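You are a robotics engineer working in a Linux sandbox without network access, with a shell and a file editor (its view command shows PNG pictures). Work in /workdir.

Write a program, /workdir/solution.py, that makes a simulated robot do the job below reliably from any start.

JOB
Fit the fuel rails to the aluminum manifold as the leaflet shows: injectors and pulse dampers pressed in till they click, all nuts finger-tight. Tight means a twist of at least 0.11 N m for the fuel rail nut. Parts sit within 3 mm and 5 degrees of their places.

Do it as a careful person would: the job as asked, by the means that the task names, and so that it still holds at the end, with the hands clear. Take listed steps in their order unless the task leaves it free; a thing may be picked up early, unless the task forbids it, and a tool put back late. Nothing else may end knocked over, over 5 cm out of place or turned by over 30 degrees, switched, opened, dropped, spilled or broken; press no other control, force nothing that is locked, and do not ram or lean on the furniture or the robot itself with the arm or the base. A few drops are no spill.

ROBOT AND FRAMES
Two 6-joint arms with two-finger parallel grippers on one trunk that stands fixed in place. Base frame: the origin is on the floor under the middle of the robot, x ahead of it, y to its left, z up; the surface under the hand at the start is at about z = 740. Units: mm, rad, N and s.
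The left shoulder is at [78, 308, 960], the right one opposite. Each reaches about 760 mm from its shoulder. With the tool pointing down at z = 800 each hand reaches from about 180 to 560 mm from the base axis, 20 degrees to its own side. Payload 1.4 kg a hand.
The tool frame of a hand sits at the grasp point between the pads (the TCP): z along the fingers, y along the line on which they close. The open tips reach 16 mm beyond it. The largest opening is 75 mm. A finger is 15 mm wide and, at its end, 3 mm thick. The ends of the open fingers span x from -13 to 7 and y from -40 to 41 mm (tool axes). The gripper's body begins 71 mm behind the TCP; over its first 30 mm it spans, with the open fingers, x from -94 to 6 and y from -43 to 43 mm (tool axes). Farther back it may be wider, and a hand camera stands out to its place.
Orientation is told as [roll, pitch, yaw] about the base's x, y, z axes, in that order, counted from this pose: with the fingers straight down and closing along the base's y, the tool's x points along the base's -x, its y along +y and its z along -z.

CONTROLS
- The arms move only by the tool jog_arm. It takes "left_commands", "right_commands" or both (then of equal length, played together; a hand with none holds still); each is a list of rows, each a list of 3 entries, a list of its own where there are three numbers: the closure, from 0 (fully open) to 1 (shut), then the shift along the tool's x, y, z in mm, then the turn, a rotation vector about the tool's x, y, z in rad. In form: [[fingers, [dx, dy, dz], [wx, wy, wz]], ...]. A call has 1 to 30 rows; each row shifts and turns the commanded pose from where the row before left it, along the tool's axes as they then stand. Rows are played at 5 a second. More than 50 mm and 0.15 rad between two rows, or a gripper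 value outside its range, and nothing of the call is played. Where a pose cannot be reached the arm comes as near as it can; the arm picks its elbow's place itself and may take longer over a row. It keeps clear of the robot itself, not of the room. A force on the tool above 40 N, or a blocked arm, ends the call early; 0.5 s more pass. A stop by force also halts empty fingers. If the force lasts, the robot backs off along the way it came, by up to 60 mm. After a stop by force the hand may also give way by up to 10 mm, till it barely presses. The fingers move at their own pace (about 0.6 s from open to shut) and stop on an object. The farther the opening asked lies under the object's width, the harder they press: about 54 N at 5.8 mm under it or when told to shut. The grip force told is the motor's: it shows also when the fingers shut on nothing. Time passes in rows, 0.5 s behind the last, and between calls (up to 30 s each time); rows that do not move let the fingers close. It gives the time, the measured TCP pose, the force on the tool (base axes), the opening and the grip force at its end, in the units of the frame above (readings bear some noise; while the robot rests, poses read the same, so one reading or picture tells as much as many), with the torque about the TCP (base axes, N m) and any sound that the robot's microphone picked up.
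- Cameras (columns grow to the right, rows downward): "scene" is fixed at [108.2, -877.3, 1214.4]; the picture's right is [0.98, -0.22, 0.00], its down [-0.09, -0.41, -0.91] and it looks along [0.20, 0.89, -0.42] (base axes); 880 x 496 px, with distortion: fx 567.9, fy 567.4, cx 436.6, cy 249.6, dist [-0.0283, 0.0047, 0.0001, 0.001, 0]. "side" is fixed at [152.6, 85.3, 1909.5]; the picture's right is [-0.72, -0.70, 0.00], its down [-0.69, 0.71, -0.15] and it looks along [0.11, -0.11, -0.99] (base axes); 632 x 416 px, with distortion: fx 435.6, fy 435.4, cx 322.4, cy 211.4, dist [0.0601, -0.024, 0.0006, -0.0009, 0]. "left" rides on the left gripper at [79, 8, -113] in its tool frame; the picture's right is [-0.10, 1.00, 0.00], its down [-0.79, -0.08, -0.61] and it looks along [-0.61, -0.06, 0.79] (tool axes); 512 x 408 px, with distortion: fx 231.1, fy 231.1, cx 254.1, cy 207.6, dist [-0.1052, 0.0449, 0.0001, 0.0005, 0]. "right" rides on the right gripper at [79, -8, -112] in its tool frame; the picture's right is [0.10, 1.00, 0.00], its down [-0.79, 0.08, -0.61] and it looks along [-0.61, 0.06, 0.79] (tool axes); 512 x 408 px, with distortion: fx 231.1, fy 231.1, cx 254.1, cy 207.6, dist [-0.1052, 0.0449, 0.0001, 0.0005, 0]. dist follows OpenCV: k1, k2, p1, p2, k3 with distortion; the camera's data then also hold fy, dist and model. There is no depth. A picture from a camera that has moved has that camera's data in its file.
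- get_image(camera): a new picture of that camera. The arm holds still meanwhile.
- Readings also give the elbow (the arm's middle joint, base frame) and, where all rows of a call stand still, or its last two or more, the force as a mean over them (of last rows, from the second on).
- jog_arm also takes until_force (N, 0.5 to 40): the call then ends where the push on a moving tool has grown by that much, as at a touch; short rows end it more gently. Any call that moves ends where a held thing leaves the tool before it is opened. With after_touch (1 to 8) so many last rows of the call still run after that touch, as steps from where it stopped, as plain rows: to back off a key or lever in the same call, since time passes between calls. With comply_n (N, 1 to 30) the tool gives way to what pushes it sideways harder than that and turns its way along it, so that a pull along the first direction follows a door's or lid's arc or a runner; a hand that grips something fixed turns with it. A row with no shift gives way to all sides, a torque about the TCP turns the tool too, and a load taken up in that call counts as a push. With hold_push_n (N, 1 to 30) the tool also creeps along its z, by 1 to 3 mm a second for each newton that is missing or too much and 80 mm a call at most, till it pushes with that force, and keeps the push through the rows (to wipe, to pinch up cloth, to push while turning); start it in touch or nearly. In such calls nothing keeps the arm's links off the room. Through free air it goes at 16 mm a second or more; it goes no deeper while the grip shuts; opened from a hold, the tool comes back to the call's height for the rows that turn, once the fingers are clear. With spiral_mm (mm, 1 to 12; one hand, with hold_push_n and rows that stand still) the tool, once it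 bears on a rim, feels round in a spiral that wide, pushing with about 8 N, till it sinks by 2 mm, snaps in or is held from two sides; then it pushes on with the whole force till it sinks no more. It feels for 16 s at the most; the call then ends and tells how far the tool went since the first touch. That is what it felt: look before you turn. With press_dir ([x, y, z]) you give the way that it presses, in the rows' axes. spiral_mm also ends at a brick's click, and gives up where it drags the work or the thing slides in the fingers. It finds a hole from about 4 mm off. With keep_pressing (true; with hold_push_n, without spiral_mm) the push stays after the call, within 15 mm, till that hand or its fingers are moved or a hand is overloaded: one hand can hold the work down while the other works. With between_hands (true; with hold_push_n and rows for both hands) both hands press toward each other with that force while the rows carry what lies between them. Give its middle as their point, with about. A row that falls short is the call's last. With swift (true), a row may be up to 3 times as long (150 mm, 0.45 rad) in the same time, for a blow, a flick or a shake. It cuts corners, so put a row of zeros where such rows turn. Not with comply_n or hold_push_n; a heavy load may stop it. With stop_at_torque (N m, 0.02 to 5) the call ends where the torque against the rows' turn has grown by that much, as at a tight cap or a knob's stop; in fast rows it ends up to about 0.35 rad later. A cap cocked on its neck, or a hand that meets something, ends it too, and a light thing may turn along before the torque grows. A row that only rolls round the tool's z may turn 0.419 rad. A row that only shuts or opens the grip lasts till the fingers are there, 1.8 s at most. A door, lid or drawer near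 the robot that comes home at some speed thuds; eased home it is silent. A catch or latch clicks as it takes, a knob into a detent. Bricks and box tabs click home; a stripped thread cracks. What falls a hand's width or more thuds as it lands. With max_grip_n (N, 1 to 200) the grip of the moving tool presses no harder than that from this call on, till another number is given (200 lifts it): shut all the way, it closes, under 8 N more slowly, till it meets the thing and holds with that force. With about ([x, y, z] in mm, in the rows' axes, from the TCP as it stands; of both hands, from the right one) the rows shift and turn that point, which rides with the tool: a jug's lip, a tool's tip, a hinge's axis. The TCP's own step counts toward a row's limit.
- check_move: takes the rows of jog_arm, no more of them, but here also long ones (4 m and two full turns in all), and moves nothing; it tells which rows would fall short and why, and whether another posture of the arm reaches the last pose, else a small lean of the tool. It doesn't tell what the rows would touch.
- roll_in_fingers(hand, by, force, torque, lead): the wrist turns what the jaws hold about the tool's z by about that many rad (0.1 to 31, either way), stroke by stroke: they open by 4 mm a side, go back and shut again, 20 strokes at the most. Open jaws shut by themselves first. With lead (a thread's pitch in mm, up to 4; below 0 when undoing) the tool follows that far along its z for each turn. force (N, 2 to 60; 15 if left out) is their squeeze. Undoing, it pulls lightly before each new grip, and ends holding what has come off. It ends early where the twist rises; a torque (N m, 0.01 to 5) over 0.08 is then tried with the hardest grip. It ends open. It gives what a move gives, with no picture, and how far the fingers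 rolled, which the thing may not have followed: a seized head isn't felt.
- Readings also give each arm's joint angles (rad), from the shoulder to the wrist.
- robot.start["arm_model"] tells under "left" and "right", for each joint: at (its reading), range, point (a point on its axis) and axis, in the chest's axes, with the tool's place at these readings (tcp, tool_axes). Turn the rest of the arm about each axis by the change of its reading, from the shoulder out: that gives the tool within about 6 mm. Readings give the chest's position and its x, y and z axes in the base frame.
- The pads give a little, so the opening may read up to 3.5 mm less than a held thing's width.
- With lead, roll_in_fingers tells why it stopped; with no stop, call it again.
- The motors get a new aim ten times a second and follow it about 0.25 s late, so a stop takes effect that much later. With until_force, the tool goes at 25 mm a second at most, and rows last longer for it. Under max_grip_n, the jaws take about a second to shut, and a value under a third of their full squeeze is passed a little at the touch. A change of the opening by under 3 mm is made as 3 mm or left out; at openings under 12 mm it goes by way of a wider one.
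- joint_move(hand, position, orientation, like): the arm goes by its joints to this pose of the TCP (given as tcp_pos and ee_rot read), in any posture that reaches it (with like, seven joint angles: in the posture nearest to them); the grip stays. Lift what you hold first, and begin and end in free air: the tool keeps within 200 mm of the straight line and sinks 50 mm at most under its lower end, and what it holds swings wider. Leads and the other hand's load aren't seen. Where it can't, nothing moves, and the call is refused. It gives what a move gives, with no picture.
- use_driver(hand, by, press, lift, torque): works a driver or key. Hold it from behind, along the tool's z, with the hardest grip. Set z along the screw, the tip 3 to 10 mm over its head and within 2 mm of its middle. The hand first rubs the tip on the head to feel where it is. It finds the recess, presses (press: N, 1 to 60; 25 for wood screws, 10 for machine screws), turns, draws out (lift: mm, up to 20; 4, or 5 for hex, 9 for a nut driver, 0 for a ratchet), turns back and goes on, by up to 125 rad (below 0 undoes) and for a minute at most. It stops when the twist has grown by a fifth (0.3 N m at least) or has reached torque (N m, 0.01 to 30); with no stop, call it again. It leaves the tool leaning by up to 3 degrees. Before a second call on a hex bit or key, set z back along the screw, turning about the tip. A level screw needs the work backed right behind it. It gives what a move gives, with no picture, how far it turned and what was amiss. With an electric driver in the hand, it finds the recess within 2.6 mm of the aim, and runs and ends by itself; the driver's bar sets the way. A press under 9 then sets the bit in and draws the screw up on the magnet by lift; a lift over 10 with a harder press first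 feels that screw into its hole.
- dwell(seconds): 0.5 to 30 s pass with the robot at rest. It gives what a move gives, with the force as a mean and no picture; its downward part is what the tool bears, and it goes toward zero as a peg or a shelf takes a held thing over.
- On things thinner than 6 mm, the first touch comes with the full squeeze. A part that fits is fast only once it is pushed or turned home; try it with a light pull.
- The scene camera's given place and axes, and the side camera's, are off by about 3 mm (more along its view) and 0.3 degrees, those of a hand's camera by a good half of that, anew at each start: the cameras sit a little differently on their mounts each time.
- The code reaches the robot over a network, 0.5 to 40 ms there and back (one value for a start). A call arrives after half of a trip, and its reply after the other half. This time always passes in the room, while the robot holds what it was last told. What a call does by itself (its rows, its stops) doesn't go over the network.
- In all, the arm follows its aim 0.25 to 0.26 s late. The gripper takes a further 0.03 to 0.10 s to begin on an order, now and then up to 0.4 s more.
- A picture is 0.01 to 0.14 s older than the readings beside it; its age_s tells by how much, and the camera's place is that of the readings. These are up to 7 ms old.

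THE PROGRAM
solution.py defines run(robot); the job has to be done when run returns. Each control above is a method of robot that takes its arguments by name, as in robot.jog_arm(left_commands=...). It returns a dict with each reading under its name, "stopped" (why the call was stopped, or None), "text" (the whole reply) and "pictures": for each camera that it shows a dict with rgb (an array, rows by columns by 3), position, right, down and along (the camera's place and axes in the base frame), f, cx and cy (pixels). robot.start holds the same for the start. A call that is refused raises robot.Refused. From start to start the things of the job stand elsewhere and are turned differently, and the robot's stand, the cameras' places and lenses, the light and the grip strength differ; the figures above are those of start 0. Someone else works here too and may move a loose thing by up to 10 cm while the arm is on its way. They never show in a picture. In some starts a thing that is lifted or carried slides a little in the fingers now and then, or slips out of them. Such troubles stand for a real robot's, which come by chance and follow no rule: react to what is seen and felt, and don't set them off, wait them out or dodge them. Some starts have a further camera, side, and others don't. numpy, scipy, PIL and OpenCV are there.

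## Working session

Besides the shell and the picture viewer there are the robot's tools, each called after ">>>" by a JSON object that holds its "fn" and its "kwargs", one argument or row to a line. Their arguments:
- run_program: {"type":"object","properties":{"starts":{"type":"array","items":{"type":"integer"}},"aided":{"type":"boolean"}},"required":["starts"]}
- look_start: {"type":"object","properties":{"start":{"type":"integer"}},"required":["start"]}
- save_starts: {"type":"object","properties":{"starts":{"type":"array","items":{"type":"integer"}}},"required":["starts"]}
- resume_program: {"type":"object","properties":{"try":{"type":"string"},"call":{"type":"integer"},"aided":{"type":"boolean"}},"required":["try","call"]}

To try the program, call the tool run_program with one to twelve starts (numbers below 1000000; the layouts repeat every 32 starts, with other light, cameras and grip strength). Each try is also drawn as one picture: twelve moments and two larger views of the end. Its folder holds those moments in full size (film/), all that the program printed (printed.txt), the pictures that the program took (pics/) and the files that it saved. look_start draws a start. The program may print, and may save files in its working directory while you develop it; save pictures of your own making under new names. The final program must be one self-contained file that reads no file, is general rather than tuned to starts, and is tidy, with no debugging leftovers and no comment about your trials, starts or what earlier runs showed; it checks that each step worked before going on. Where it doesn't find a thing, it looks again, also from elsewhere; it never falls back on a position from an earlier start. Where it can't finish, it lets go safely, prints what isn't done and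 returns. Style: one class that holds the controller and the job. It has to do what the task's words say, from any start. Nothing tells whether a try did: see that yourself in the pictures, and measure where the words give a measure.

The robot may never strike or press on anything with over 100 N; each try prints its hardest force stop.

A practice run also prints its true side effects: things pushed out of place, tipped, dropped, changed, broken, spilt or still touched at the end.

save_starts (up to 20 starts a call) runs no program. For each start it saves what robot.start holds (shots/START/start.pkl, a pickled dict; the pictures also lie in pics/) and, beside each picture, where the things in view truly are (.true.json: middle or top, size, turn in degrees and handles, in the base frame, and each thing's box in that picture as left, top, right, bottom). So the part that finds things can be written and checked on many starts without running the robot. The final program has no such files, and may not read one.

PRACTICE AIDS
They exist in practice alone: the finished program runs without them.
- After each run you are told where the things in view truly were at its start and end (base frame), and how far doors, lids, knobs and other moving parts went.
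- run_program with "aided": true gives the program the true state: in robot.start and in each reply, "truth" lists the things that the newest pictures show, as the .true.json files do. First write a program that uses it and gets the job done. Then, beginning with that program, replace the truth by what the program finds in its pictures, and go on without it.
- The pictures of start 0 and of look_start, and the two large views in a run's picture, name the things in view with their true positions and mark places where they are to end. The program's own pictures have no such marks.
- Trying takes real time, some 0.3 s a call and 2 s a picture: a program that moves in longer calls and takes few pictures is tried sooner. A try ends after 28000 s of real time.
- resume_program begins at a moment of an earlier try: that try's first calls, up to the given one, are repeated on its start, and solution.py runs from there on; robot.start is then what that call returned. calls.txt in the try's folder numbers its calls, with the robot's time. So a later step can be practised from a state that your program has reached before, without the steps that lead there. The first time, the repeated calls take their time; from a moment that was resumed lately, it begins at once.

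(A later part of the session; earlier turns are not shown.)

```bash
cd /workdir && ls && wc -l src/*.py
```

```text
M.pkl
__pycache__
ba0.py
brass.pkl
build.py
cal1.py
cal2.py
cal3.py
cal4.py
cal5.py
cal7.pkl
cal7b.pkl
core.py
dev.py
e1.py
e2.py
e3.py
e4.py
e5.py
e6.py
e7.py
ed.py
exp.py
exp_half.py
fake.py
final.py
grip0.py
gripP.pkl
groups.pkl
kin0.py
lg.sh
lib.py
m.py
make_final.py
man0.py
man1.py
man2.py
man32.pkl
manP.pkl
man_poses.pkl
mm.py
partP.pkl
parts0.py
pcal.py
pics
pk.py
pposes.pkl
runs
seg.sh
shots
solution.py
spy.py
src
src_ctx5
src_ctx6
src_ctx8
src_ctx9
start0
stub.py
t1.py
t10.py
t11.py
t12.py
t13.py
t14.py
t15.py
t16.py
t17.py
t18.py
t19.py
t2.py
t20.py
t21.py
t22.py
t3.py
t4.py
t5.py
t6.py
t7.py
t8.py
t9.py
tab.py
tilt.pkl
top.txt
truth.pkl
v
vw.py
   198 src/a_geometry.py
   200 src/b_arm.py
   173 src/c_vision.py
   202 src/d_parts.py
   248 src/e_finder.py
   181 src/f_plan.py
   603 src/g_job.py
   681 src/h_hand.py
    27 src/z_dev.py
  2513 total
```

```bash
cd /workdir && cat src/a_geometry.py src/b_arm.py src/c_vision.py
```

```text
"""Fits the fuel rails to the manifold in the order of the leaflet."""
import itertools
import re
from types import SimpleNamespace as Record

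import cv2
import numpy as np
from scipy.sparse.csgraph import dijkstra
from scipy.spatial import ConvexHull
from scipy.spatial.transform import Rotation

# ---------------------------------------------------------------------------
# Rigid motions: poses are 4 x 4 matrices, in mm and rad
# ---------------------------------------------------------------------------

X, Y, Z = np.eye(3)


def unit(v):
    v = np.asarray(v, float)
    return v / np.maximum(np.linalg.norm(v, axis=-1, keepdims=True), 1e-12)


def pose(axes=np.eye(3), at=(0, 0, 0)):
    T = np.eye(4)
    T[:3, :3], T[:3, 3] = axes, at
    return T


def shift(*at):
    return pose(at=at if len(at) == 3 else at[0])


def turn(vector, about=(0, 0, 0)):
    """The rotation by a rotation vector about a point."""
    R = cv2.Rodrigues(np.asarray(vector, float))[0]
    return pose(R, about - R @ about)


def turn_of(T):
    return Rotation.from_matrix(T[:3, :3]).as_rotvec()


def inverse(T):
    return pose(T[:3, :3].T, -T[:3, :3].T @ T[:3, 3])


def apply(T, points):
    return np.asarray(points, float) @ T[:3, :3].T + T[:3, 3]


def apply_all(poses, points):
    """The points under each of an array of poses."""
    return points @ np.swapaxes(poses[..., :3, :3], -1, -2) + poses[..., None, :3, 3]


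def nudged(T, step):
    """T shifted by step[:3] and turned about its origin by step[3:], in outer axes."""
    return shift(step[:3]) @ turn(step[3:], T[:3, 3]) @ T


def difference(A, B):
    """The step that nudges B onto A."""
    return np.r_[A[:3, 3] - B[:3, 3], turn_of(A @ inverse(B))]


def angle_between(a, b):
    return np.arccos(np.clip(unit(a) @ unit(b), -1, 1))


def swing(a, b, about=(0, 0, 0)):
    """The shortest rotation that takes direction a to direction b."""
    axis = np.cross(a, b)
    if np.linalg.norm(axis) < 1e-9:
        axis = np.cross(a, X if abs(unit(a)[0]) < 0.9 else Y)
    return turn(unit(axis) * angle_between(a, b), about)


def wrap(angle):
    return (angle + np.pi) % (2 * np.pi) - np.pi


def heading(v):
    return np.arctan2(v[1], v[0])


# ---------------------------------------------------------------------------
# Bodies: unions of painted convex solids, used for seeing and for keeping clear
# ---------------------------------------------------------------------------

PAINTS = {
    "wood": (160, 122, 82), "alloy": (120, 120, 124), "hole": (28, 26, 26),
    "black": (42, 40, 42), "teal": (35, 125, 125), "steel": (160, 152, 150),
    "red": (150, 30, 30), "brass": (150, 110, 28), "seal": (110, 45, 30),
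    "robot": (48, 46, 46), "paper": (190, 180, 175),
}
PAINT = {name: index for index, name in enumerate(PAINTS)}


def solid(paint, points):
    """The convex hull of points, with its planes and the edges between them."""
    hull = ConvexHull(np.asarray(points, float))
    _, first, face = np.unique(hull.equations.round(4) + 0.0, axis=0, return_index=True, return_inverse=True)
    edges = {}
    for i, (corners, others) in enumerate(zip(hull.simplices, hull.neighbors)):
        for k, j in enumerate(others):
            if i < j and face[i] != face[j]:
                edges[tuple(np.delete(corners, k))] = hull.equations[[i, j], :3]
    corners = hull.points[hull.vertices]
    middle = (corners.min(0) + corners.max(0)) / 2
    return Record(paint=PAINT[paint], corners=corners, planes=hull.equations[first], middle=middle,
                  radius=np.linalg.norm(corners - middle, axis=1).max(),
                  edges=hull.points[list(edges)], normals=np.array(list(edges.values())))


def lathe(paint, profile, place=np.eye(4), sides=24):
    """A round solid from a convex profile of (height, radius) pairs."""
    a = 2 * np.pi * np.arange(sides) / sides
    return solid(paint, apply(place, np.vstack([np.c_[r * np.cos(a), r * np.sin(a), np.full(sides, z)]
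                                                for z, r in profile])))


def rod(paint, radius, low, high, place=np.eye(4), sides=24):
    return lathe(paint, [(low, radius), (high, radius)], place, sides)


def slab(paint, half_x, half_y, low, high, corner=0.0, place=np.eye(4)):
    """A box whose upright edges are rounded."""
    arc = [(np.cos(a), np.sin(a)) for a in np.linspace(0, np.pi / 2, 5 if corner else 1)]
    return solid(paint, apply(place, [(sx * (half_x - corner + corner * c), sy * (half_y - corner + corner * s), z)
                                      for sx in (-1, 1) for sy in (-1, 1) for c, s in arc for z in (low, high)]))


def body(solids, spacing=2.0):
    """Solids joined, with points spread along their edges."""
    points, tangents, normals, owners, lengths = [], [], [], [], []
    for index, s in enumerate(solids):
        for (a, b), pair in zip(s.edges, s.normals):
            length = np.linalg.norm(b - a)
            count = max(int(length / spacing + 0.7), int(length > 0.6))
            for k in range(count):
                points.append(a + (b - a) * (k + 0.5) / count)
                tangents.append((b - a) / length)
                normals.append(pair)
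                owners.append(index)
                lengths.append(length / count)
    corners = np.vstack([s.corners for s in solids])
    middle = (corners.min(0) + corners.max(0)) / 2
    return Record(solids=solids, points=np.array(points), tangents=np.array(tangents), normals=np.array(normals),
                  owners=np.array(owners), paints=np.array([solids[i].paint for i in owners]), lengths=np.array(lengths),
                  middles=np.array([s.middle for s in solids]), radii=np.array([s.radius for s in solids]),
                  corners=corners, middle=middle, radius=np.linalg.norm(corners - middle, axis=1).max())


def cast(origin, directions, scene):
    """Distance, paint, scene index and surface normal of what each ray meets first; the bare bench is index -1."""
    depth = np.full(len(directions), np.inf)
    paint = np.full(len(directions), PAINT["wood"])
    owner = np.full(len(directions), -1)
    normal = np.tile(Z, (len(directions), 1))
    for index, (shape, T) in enumerate(scene):
        eye = apply(inverse(T), origin)
        rays = directions @ T[:3, :3]
        to_body = shape.middle - eye
        near = np.flatnonzero(to_body @ to_body - np.maximum(rays @ to_body, 0) ** 2 < shape.radius ** 2)
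        if not len(near):
            continue
        to_solids = shape.middles - eye
        crossing = (to_solids ** 2).sum(1) - np.maximum(rays[near] @ to_solids.T, 0) ** 2 < shape.radii ** 2
        for k in np.flatnonzero(crossing.any(0)):
            s, rows = shape.solids[k], near[crossing[:, k]]
            slope = rays[rows] @ s.planes[:, :3].T + 1e-12
            reach = -(s.planes[:, :3] @ eye + s.planes[:, 3]) / slope
            entries = np.where(slope < 0, reach, -np.inf)
            enter, leave = entries.max(1), np.where(slope > 0, reach, np.inf).min(1)
            hit = (enter < leave) & (enter > 0) & (enter < depth[rows])
            rows = rows[hit]
            depth[rows], paint[rows], owner[rows] = enter[hit], s.paint, index
            normal[rows] = s.planes[entries[hit].argmax(1), :3] @ T[:3, :3].T
    return depth, paint, owner, normal


def clearance(points, scene, horizon=40.0):
    """A lower bound of each point's distance from the scene, capped at the horizon."""
    gap = np.full(len(points), horizon)
    for shape, T in scene:
        near = np.flatnonzero(((points - apply(T, shape.middle)) ** 2).sum(1) < (shape.radius + horizon) ** 2)
        if not len(near):
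            continue
        local = apply(inverse(T), points[near])
        apart = (local ** 2).sum(1)[:, None] - 2 * local @ shape.middles.T + (shape.middles ** 2).sum(1)
        close = apart < (shape.radii + horizon) ** 2
        for k in np.flatnonzero(close.any(0)):
            planes, rows = shape.solids[k].planes, close[:, k]
            distance = (local[rows] @ planes[:, :3].T + planes[:, 3]).max(1)
            gap[near[rows]] = np.minimum(gap[near[rows]], distance)
    return gap



# ---------------------------------------------------------------------------
# The arms: their geometry, the errors of their readings, and the room they take
# ---------------------------------------------------------------------------

SIDES = {"left": 1, "right": -1}
JOINTS = [(2, (0, 0, 0)), (1, (20, 0, 0)), (1, (0, 0, 264)), (1, (245, 0, 60)), (0, (0, 0, -74)), (2, (0, 0, 0))]
FINGERS_DOWN = pose(np.diag([-1.0, 1.0, -1.0]))
FLANGE = shift(-44, 0, -166.3) @ FINGERS_DOWN
LOWEST = np.array([-2.4, -1.2, -1.1, -3.0, -1.5, -2.03])
HIGHEST = np.array([2.4, 2.0, 1.4, -0.06, 1.5, 2.03])
STRAIGHT = 1.33  # how far back the elbow turns till the arm is straight
MASSES = [(1, 1.2, (0, 0, 132)), (2, 1.0, (122, 0, 30)), (3, 0.45, (0, 0, -44)), (6, 0.9, (-40, 0, -105))]
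JOINT_STIFFNESS = np.array([80.0, 80.0, 80.0, 20.0, 10.0, 5.0])
JOINT_DELAY = np.array([0.06, 0.06, 0.06, 0.15, 0.18, 0.2])
DEAD_BAND = np.array([0.0065, 0.0065, 0.007, 0.01, 0.01, 0.01])
WIDEST = 75.0
TRUNK_GUARD = 1.0
BENCH = 740.0

# How far each unknown of an arm may be off: base, joint zeros, sag per N m, play, and the camera's mount.
ARM_SPREAD = np.r_[20, 20, 10, 0.02, 0.02, 0.002, np.full(6, 0.06), 1e-5, 0.001, 0.001, 0.01, 0.01, 1e-5,
                   np.full(6, 0.002), np.full(3, 1.2), np.full(3, 0.003)]
USUAL_ERRORS = np.r_[np.zeros(13), 0.0009, 0.0009, 0.009, 0.009, np.zeros(13)]


def spin(axis, angles):
    """Rotations about one coordinate axis, for any array of angles."""
    T = np.tile(np.eye(4), np.shape(angles) + (1, 1))
    i, j = (axis + 1) % 3, (axis + 2) % 3
    T[..., i, i] = T[..., j, j] = np.cos(angles)
    T[..., j, i] = np.sin(angles)
    T[..., i, j] = -T[..., j, i]
    return T


def shoulder(side):
    return np.array([60.0, 300.0 * side, 960.0])


def frames(side, angles):
    """The frames of the six joints and of the tool, for any array of joint angles."""
    T, chain = shift(shoulder(side)), []
    for k, (axis, offset) in enumerate(JOINTS):
        T = T @ shift(offset) @ spin(axis, angles[..., k])
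        chain.append(T)
    return np.stack(chain + [T @ FLANGE], -3)


def forward(side, angles):
    return frames(side, angles)[..., 6, :, :]


def backward(side, T):
    """The joint angles for any array of tool poses; NaN where out of reach."""
    wrist = T @ inverse(FLANGE)
    x, y, z = np.moveaxis(wrist[..., :3, 3] - shoulder(side), -1, 0)
    pan = np.arctan2(y, x)
    M = spin(2, -pan) @ wrist
    pitch = np.arctan2(M[..., 0, 2], M[..., 2, 2])
    out, up = np.hypot(x, y) - 20 + 74 * np.sin(pitch), z + 74 * np.cos(pitch)
    span = np.hypot(out, up)
    cosine = (264 ** 2 + span ** 2 - 245 ** 2 - 60 ** 2) / (2 * 264 * span)
    lift = np.arctan2(out, up) - np.arccos(np.where(np.abs(cosine) < 1, cosine, np.nan))
    slope = np.arctan2(60, 245) - np.arctan2(up - 264 * np.cos(lift), out - 264 * np.sin(lift))
    return np.stack([pan, lift, slope - lift, pitch - slope, -np.arcsin(np.clip(M[..., 1, 2], -1, 1)),
                     np.arctan2(M[..., 1, 0], M[..., 1, 1])], -1)


def slack(arm, angles):
    """The least distance of any joint from its limits, as read and as it truly stands; negative where out of reach.

    An offset that folds the wrist in leaves the elbow straighter and the wrist nearer its stop than they read.
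    """
    fold = max(arm.errors[9], 0.0)
    true = angles + arm.errors[6:12]
    true[..., 2] -= 0.8 * fold
    true[..., 3] += 0.42 * fold / np.maximum(np.sin(angles[..., 2] + STRAIGHT), 0.1)
    room = np.minimum(np.minimum(angles, true) - LOWEST, HIGHEST - np.maximum(angles, true))
    return np.nan_to_num(room.min(-1), nan=-1.0)


def joint_axes(chain):
    return np.stack([chain[..., k, :3, axis] for k, (axis, _) in enumerate(JOINTS)], -2)


def torques(chain, point, force):
    """The joints' torques, in N m, from a force at a point."""
    return (joint_axes(chain) * np.cross(point[..., None, :] - chain[..., :6, :3, 3], force)).sum(-1) / 1000


def weight_torques(side, angles):
    chain = frames(side, angles)
    return sum(torques(chain, (chain[..., link, :3, :] @ np.r_[place, 1]), -9.81 * mass * Z) * (np.arange(6) <= link)
               for link, mass, place in MASSES)


def joint_lag(arm, angles, ways, load=0.0):
    """How far the joints trail their commands as they move in these ways, with further torques to bear."""
    weight = weight_torques(arm.side, angles)
    friction = arm.friction + 0.16 * np.abs(weight - load) / JOINT_STIFFNESS
    return arm.droop + (load - 0.03 * weight) / JOINT_STIFFNESS + ways * friction


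def true_base(arm, errors):
    return shift(errors[:3]) @ turn(errors[3:6], shoulder(arm.side))


def true_frames(arm, angles, pull=0.0, errors=None):
    """Where the arm truly is at these readings; pull is each motor's way of pulling, from -1 to 1."""
    errors = arm.errors if errors is None else errors
    bend = errors[6:12] + errors[12:18] * weight_torques(arm.side, angles) + errors[18:24] * pull
    return true_base(arm, errors) @ frames(arm.side, angles + bend)


def true_mount(arm, errors=None):
    return nudged(arm.mount, (arm.errors if errors is None else errors)[24:])


def readings_for(arm, T, sag=True):
    """The readings at which the tool truly has these poses."""
    angles = backward(arm.side, inverse(true_base(arm, arm.errors)) @ T) - arm.errors[6:12]
    return angles - arm.errors[12:18] * weight_torques(arm.side, angles) if sag else angles


def usual_mount(side):
    right, along = unit([-0.0975 * side, 0.9952, 0]), unit([-0.6091, -0.0597 * side, 0.7909])
    down = unit(np.cross(along, right))
    return pose(np.array([right, down, np.cross(right, down)]).T, (78.96, 7.67 * side, -112.27))


def tool_at(point, yaw=0.0, lean=0.0, roll=0.0):
    """A tool pose that leans its fingers out along a heading and is rolled about them."""
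    return shift(point) @ spin(2, yaw) @ spin(1, -np.asarray(lean)) @ spin(2, roll) @ FINGERS_DOWN


# A finger's sections from its tip back: z, front x, back x and thickness, in the tool's axes.
FINGER = np.array([(14.7, 6.6, -5.0, 2.8), (-4, 7.1, -20.0, 5.3), (-22, 7.7, -31.6, 10.2),
                   (-44, 8.3, -52.0, 18.9), (-58, 8.7, -76.0, 21.0), (-71, 9.1, -90.0, 20.0)])
PALM = body([slab("robot", 51, 43, -92, -68, place=shift(-39, 0, 0)), rod("robot", 29, -200, -90, shift(-44, 0, 0))], 8)
FINGER_SHAPES = [body([solid("robot", [(x, side * y, z) for z, *xs, thick in pair for x in xs for y in (0, thick)])
                       for pair in zip(FINGER, FINGER[1:])]) for side in (-1, 1)]


def hand_scene(T, opening):
    return [(PALM, T)] + [(shape, T @ shift(0, side * opening / 2, 0)) for side, shape in zip((-1, 1), FINGER_SHAPES)]


def finger_balls():
    """Balls (x, y, z, radius) that fill the finger on the +y side, from its face outward."""
    balls = []
    for z in (13.3, 9, 4, -2, -9, -17, -27, -39, -52, -64):
        front, back, thick = (np.interp(-z, -FINGER[:, 0], FINGER[:, k]) for k in (1, 2, 3))
        count = int((front - back - thick) / (thick + 1.5)) + 2
        balls += [(x, thick / 2, z, thick / 2) for x in np.linspace(back + 0.6 * thick, front - thick / 2, count)]
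    return np.array(balls + [(x, 1.5, 14.6, 1.5) for x in (-5, 5)] + [(-84, 10, -63, 11)])


FINGER_BALLS = finger_balls()
HAND_BALLS = np.vstack([FINGER_BALLS * [1, -1, 1, 1], FINGER_BALLS,
                        [(x, y, -80, 15) for x in np.linspace(-79, 0, 4) for y in np.linspace(-31, 31, 4)],
                        [(-44, 0, z, 33) for z in (-110, -140, -170)],
                        [(x, x / 10, -128 + x / 9, 10) for x in (0, 20, 40, 60)], [(83, 8, -119, 20)]])
BALL_TRAVEL = np.sign(HAND_BALLS[:, 1]) * (np.arange(len(HAND_BALLS)) < 2 * len(FINGER_BALLS)) / 2
LINK_BALLS = [(1, (0, 0, z), 45) for z in (150, 210, 264)] + [
    (2, (x, 0, 60), 40) for x in (20, 75, 130, 185, 245)] + [(3, (0, 0, -40), 42), (3, (0, 0, -74), 42)]
LINK_SHAPES = [(1, body([rod("robot", 45, -30, 300, sides=8)], 99)),
               (2, body([rod("robot", 42, -30, 285, shift(0, 0, 55) @ turn(Y * np.pi / 2), 8)], 99)),
               (3, body([rod("robot", 45, -110, 30, sides=8)], 99)),
               (6, body([slab("robot", 52, 20, -145, -98, place=shift(52, 0, 0))], 99))]
HAND_GUARD = body([lathe("robot", [(-200, 75), (-70, 75), (15, 45)], shift(-20, 0, 0), 12)], 99)
TRUNK = body([slab("robot", 121, 432, 794, 857, place=shift(42, 0, 0)), rod("robot", 40, 857, 1900, shift(-53, 0, 0), 8),
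              *[rod("robot", 48, 857, 990, shift(60, y, 0), 12) for y in (-300, 300)]], 99)


def arm_balls(side, chain, opening, load=np.zeros((0, 4))):
    """Centres and radii of the balls of an arm and its load, for any array of postures.

    The radii hold a margin that grows with the distance from the fingertips.
    """
    hand = (HAND_BALLS[:, :3] + np.multiply.outer(np.multiply.outer(opening, BALL_TRAVEL), Y)) * [1, side, 1]
    axes, origin = np.swapaxes(chain[..., 6, :3, :3], -1, -2), chain[..., 6, None, :3, 3]
    centres = [hand @ axes + origin, load[:, :3] @ axes + origin]
    centres += [(chain[..., link, :3, :] @ np.r_[place, 1])[..., None, :] for link, place, _ in LINK_BALLS]
    margin = 0.045 * np.maximum(np.linalg.norm(HAND_BALLS[:, :3], axis=1) - 15, 0)
    return np.concatenate(centres, -2), np.r_[HAND_BALLS[:, 3] + margin, load[:, 3], [r for _, _, r in LINK_BALLS]]


def room_for(arm, angles, scene, opening, load=np.zeros((0, 4)), horizon=30.0):
    """The least clearance of an arm from a scene, from the bench and from the trunk, in each of these postures."""
    centres, radii = arm_balls(arm.side, true_frames(arm, angles), opening, load)
    gaps = centres[..., 2] - BENCH - radii
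    for group in (radii < 12, radii >= 12):
        points = centres[..., group, :]
        gap = clearance(points.reshape(-1, 3), scene, horizon + radii[group].max()).reshape(points.shape[:-1])
        gaps[..., group] = np.minimum(gaps[..., group], gap - radii[group])
    told = arm_balls(arm.side, frames(arm.side, angles), opening, load)[0]
    guard = clearance(told.reshape(-1, 3), [(TRUNK, np.eye(4))], 90).reshape(gaps.shape) - radii - TRUNK_GUARD
    return np.minimum(np.minimum(gaps, guard).min(-1), horizon)

# ---------------------------------------------------------------------------
# Seeing: bodies are fitted to pictures by their painted outlines
# ---------------------------------------------------------------------------

TINTS = np.log(np.array(list(PAINTS.values())) + 10.0)
GREY = np.full((3, 3), 1 / 3)
TINT_METRIC = GREY / 0.55 ** 2 + (np.eye(3) - GREY) / 0.13 ** 2


def view_of(picture):
    """A picture with its camera; the pose's axes are right, down and along."""
    u, _, v = np.linalg.svd(np.array([picture["right"], picture["down"], picture["along"]], float).T)
    return Record(image=cv2.GaussianBlur(picture["rgb"].astype(np.float32), (0, 0), 0.6),
                  pose=pose(u @ v, picture["position"]), dist=np.array(picture.get("dist", np.zeros(5)), float),
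                  focal=np.array([picture["f"], picture.get("fy", picture["f"])]),
                  centre=np.array([picture["cx"], picture["cy"]]), size=np.array(picture["rgb"].shape[1::-1]),
                  own=[], likeness={}, wood=TINTS[PAINT["wood"]])


def project(view, points):
    """Pixels of points; those behind or far beside the camera land far outside the picture."""
    local = apply(inverse(view.pose), points)
    x, y = np.moveaxis(local[..., :2] / np.maximum(local[..., 2:], 1e-3), -1, 0)
    r = np.minimum(x * x + y * y, 3.0)
    k1, k2, p1, p2, k3 = view.dist
    gain = 1 + r * (k1 + r * (k2 + r * k3))
    xy = np.where(r < 3.0, x * y, 0)
    warped = np.stack([x * gain + 2 * p1 * xy + p2 * (r + 2 * np.minimum(x * x, 3)),
                       y * gain + 2 * p2 * xy + p1 * (r + 2 * np.minimum(y * y, 3))], -1)
    return np.clip(warped * view.focal + view.centre, -2e4, 2e4)


def rays_of(view, pixels):
    K = np.array([[view.focal[0], 0, view.centre[0]], [0, view.focal[1], view.centre[1]], [0, 0, 1]])
    flat = cv2.undistortPointsIter(np.asarray(pixels, float).reshape(-1, 1, 2), K, view.dist, None, None,
                                   (cv2.TERM_CRITERIA_COUNT, 12, 0)).reshape(-1, 2)
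    return unit(np.c_[flat, np.ones(len(flat))] @ view.pose[:3, :3].T)


def on_level(view, pixels, height):
    """Where the pixels' rays cross a level plane."""
    rays = rays_of(view, pixels)
    return view.pose[:3, 3] + rays * (height - view.pose[2, 3]) / np.minimum(rays[:, 2:], -1e-3)


def inside(view, pixels, border=2.0):
    return ((pixels > border) & (pixels < view.size - 1 - border)).all(-1)


def sample(image, pixels):
    pixels = pixels.astype(np.float32)
    return cv2.remap(image, pixels[..., 0], pixels[..., 1], cv2.INTER_LINEAR, borderMode=cv2.BORDER_REPLICATE)


def in_sight(view):
    """What rides with the camera, as part of a scene."""
    return [(shape, view.pose @ T) for shape, T in view.own]


def shown(view, points, scene):
    """Which of these points the view shows, with nothing of the scene before them."""
    rays = points - view.pose[:3, 3]
    depth = cast(view.pose[:3, 3], unit(rays), [*scene, *in_sight(view)])[0]
    return inside(view, project(view, points)) & (depth > np.linalg.norm(rays, axis=1) - 1)


def well_placed(cameras, points):
    """For any array of poses of a hand's camera, which points lie near it, well below it and beside its fingers."""
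    local = apply_all(np.linalg.inv(cameras), points)
    x, y = np.moveaxis(local[..., :2] / np.maximum(local[..., 2:], 1e-3), -1, 0)
    distance = np.linalg.norm(local, axis=-1)
    steep = cameras[..., None, 2, 3] - points[:, 2] > 0.62 * distance
    return (np.abs(x) < 1.0) & (y > -0.78) & (y < np.clip(np.abs(x) - 0.5, -0.12, 0.4)) & (distance < 380) & steep


def outline(view, shape, T, scene=(), most=700):
    """The visible points of a body where its paint meets another, with the colour step expected there."""
    eye = view.pose[:3, 3]
    facing = np.einsum("nkj,nj->nk", shape.normals, apply(inverse(T), eye) - shape.points) > 0
    rows = np.flatnonzero(facing[:, 0] != facing[:, 1])
    rows = rows[inside(view, project(view, apply(T, shape.points[rows])))]
    rows = rows[np.linspace(0, len(rows) - 1, min(len(rows), 3 * most)).astype(int)]
    points = apply(T, shape.points[rows])
    distance = np.linalg.norm(points - eye, axis=1)
    across = np.cross(shape.tangents[rows] @ T[:3, :3].T, unit(points - eye))
    front = distance - 6 / np.maximum(np.linalg.norm(across, axis=1), 0.3)
    outward = unit(across)
    outward *= np.sign((outward * (shape.normals[rows].sum(1) @ T[:3, :3].T)).sum(1))[:, None]
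    step = outward * (0.9 * distance / view.focal[0])[:, None]
    depth, paint, owner, _ = cast(eye, unit(np.vstack([points - step, points + step]) - eye),
                                  [(shape, T), *scene, *in_sight(view)])
    n = len(rows)
    pixels = project(view, points)
    span = np.linalg.norm(project(view, points + 0.1 * shape.tangents[rows] @ T[:3, :3].T) - pixels, axis=1) * 10
    keep = ((owner[:n] == 0) & (paint[:n] == shape.paints[rows]) & (depth[:n] > front)
            & (depth[n:] > front) & (np.abs(TINTS[paint[n:]] - TINTS[paint[:n]]).max(1) > 0.25))
    keep = np.flatnonzero(keep)
    keep = keep[np.linspace(0, len(keep) - 1, min(len(keep), most)).astype(int)]
    expected = TINTS[paint[n:][keep]] - TINTS[paint[:n][keep]]
    filters = expected @ TINT_METRIC
    filters /= (filters * expected).sum(1, keepdims=True)
    return Record(rows=rows[keep], points=shape.points[rows[keep]], outward=outward[keep] @ T[:3, :3],
                  filters=filters, weights=np.minimum(shape.lengths[rows] * span / 2.5, 1.0)[keep])


def find_edges(view, edge, T, reach):
    """For each outline point the nearest strong colour step across it: its offset in pixels and its strength."""
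    points = apply(T, edge.points)
    pixels = project(view, points)
    normal = unit(project(view, points + 0.1 * edge.outward @ T[:3, :3].T) - pixels)
    pitch = 0.5 if reach <= 6 else 1.0
    along = np.arange(-reach - 1.5, reach + 1.51, pitch)
    profile = sample(view.image, pixels[:, None] + normal[:, None] * along[:, None]) + 10
    level = (profile / profile.mean(1, keepdims=True) * edge.filters[:, None]).sum(2)
    width = int(2 / pitch)
    rise = level[:, width:] - level[:, :-width]
    offsets = (along[width:] + along[:-width]) / 2
    left, mid, right = rise[:, :-2], rise[:, 1:-1], rise[:, 2:]
    merit = np.where((mid >= left) & (mid > right), np.minimum(mid, 0.7), 0)
    merit = merit * np.exp(-0.5 * (offsets[1:-1] / (0.75 * reach)) ** 2)
    rows, best = np.arange(len(merit)), merit.argmax(1)
    a, b, c = left[rows, best], mid[rows, best], right[rows, best]
    offset = offsets[1:-1][best] + pitch * np.clip((c - a) / np.maximum(2 * (2 * b - a - c), 1e-6), -0.5, 0.5)
    strength = np.clip((b - 0.1) / 0.25, 0, 1) * (merit[rows, best] > 0)
    return Record(normal=normal, target=pixels + normal * offset[:, None], offset=offset, strength=strength)


def slopes(view, points, normal, centre):
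    """How far the points move along their normals, in pixels, as the body is nudged about centre."""
    pixels = project(view, points)
    by_shift = np.stack([((project(view, points + 0.05 * e) - pixels) * normal).sum(1) for e in (X, Y, Z)], 1) * 20
    return np.c_[by_shift, np.cross(points - centre, by_shift)]


def stiffness(sigma_shift, sigma_turn, axes=np.eye(3)):
    """The information matrix of a pose known to these spreads along and about the given axes."""
    A = np.kron(np.eye(2), axes)
    return A @ np.diag(1 / np.r_[np.ones(3) * sigma_shift, np.ones(3) * sigma_turn] ** 2) @ A.T


def pivoted(prior, lever):
    """The same knowledge of a pose, given about a point that lies at lever from the pose's origin."""
    carry = np.block([[np.eye(3), np.cross(lever, np.eye(3))], [np.zeros((3, 3)), np.eye(3)]])
    return carry.T @ prior @ carry


def fit(views, shape, T, prior, scene=(), reaches=(8, 5, 3, 2), mean=None, most=500):
    """Moves a body from T till its outline lies on the pictures' edges; prior ties it to mean.

    The score is the share of the visible outline that is found within about a pixel.
    """
    mean = T if mean is None else mean
    seen = np.zeros((6, 6))
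    for reach in reaches:
        edges = [(view, outline(view, shape, T, scene, most)) for view in views]
        edges = [(view, edge, find_edges(view, edge, T, reach)) for view, edge in edges if len(edge.points) > 3]
        if not edges:
            return Record(pose=T, score=0.0, count=0.0, seen=seen, scores=[])
        for scale in (reach / 2, reach / 3, reach / 4):
            seen, pull, shares = np.zeros((6, 6)), np.zeros(6), []
            for view, edge, found in edges:
                points = apply(T, edge.points)
                miss = ((found.target - project(view, points)) * found.normal).sum(1)
                J = slopes(view, points, found.normal, T[:3, 3])
                weight = edge.weights * found.strength / (1 + (miss / scale) ** 2) ** 2 / (2 * scale) ** 2
                seen += J.T @ (J * weight[:, None])
                pull += J.T @ (weight * miss)
                shares.append((edge.weights @ (found.strength * np.exp(-0.5 * (miss / 0.9) ** 2)), edge.weights.sum()))
            T = nudged(T, np.linalg.solve(seen + prior, pull - prior @ difference(T, mean)))
    matched, count = np.sum(shares, axis=0)
    return Record(pose=T, score=matched / count, count=count, seen=seen, scores=[m / c for m, c in shares])
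```

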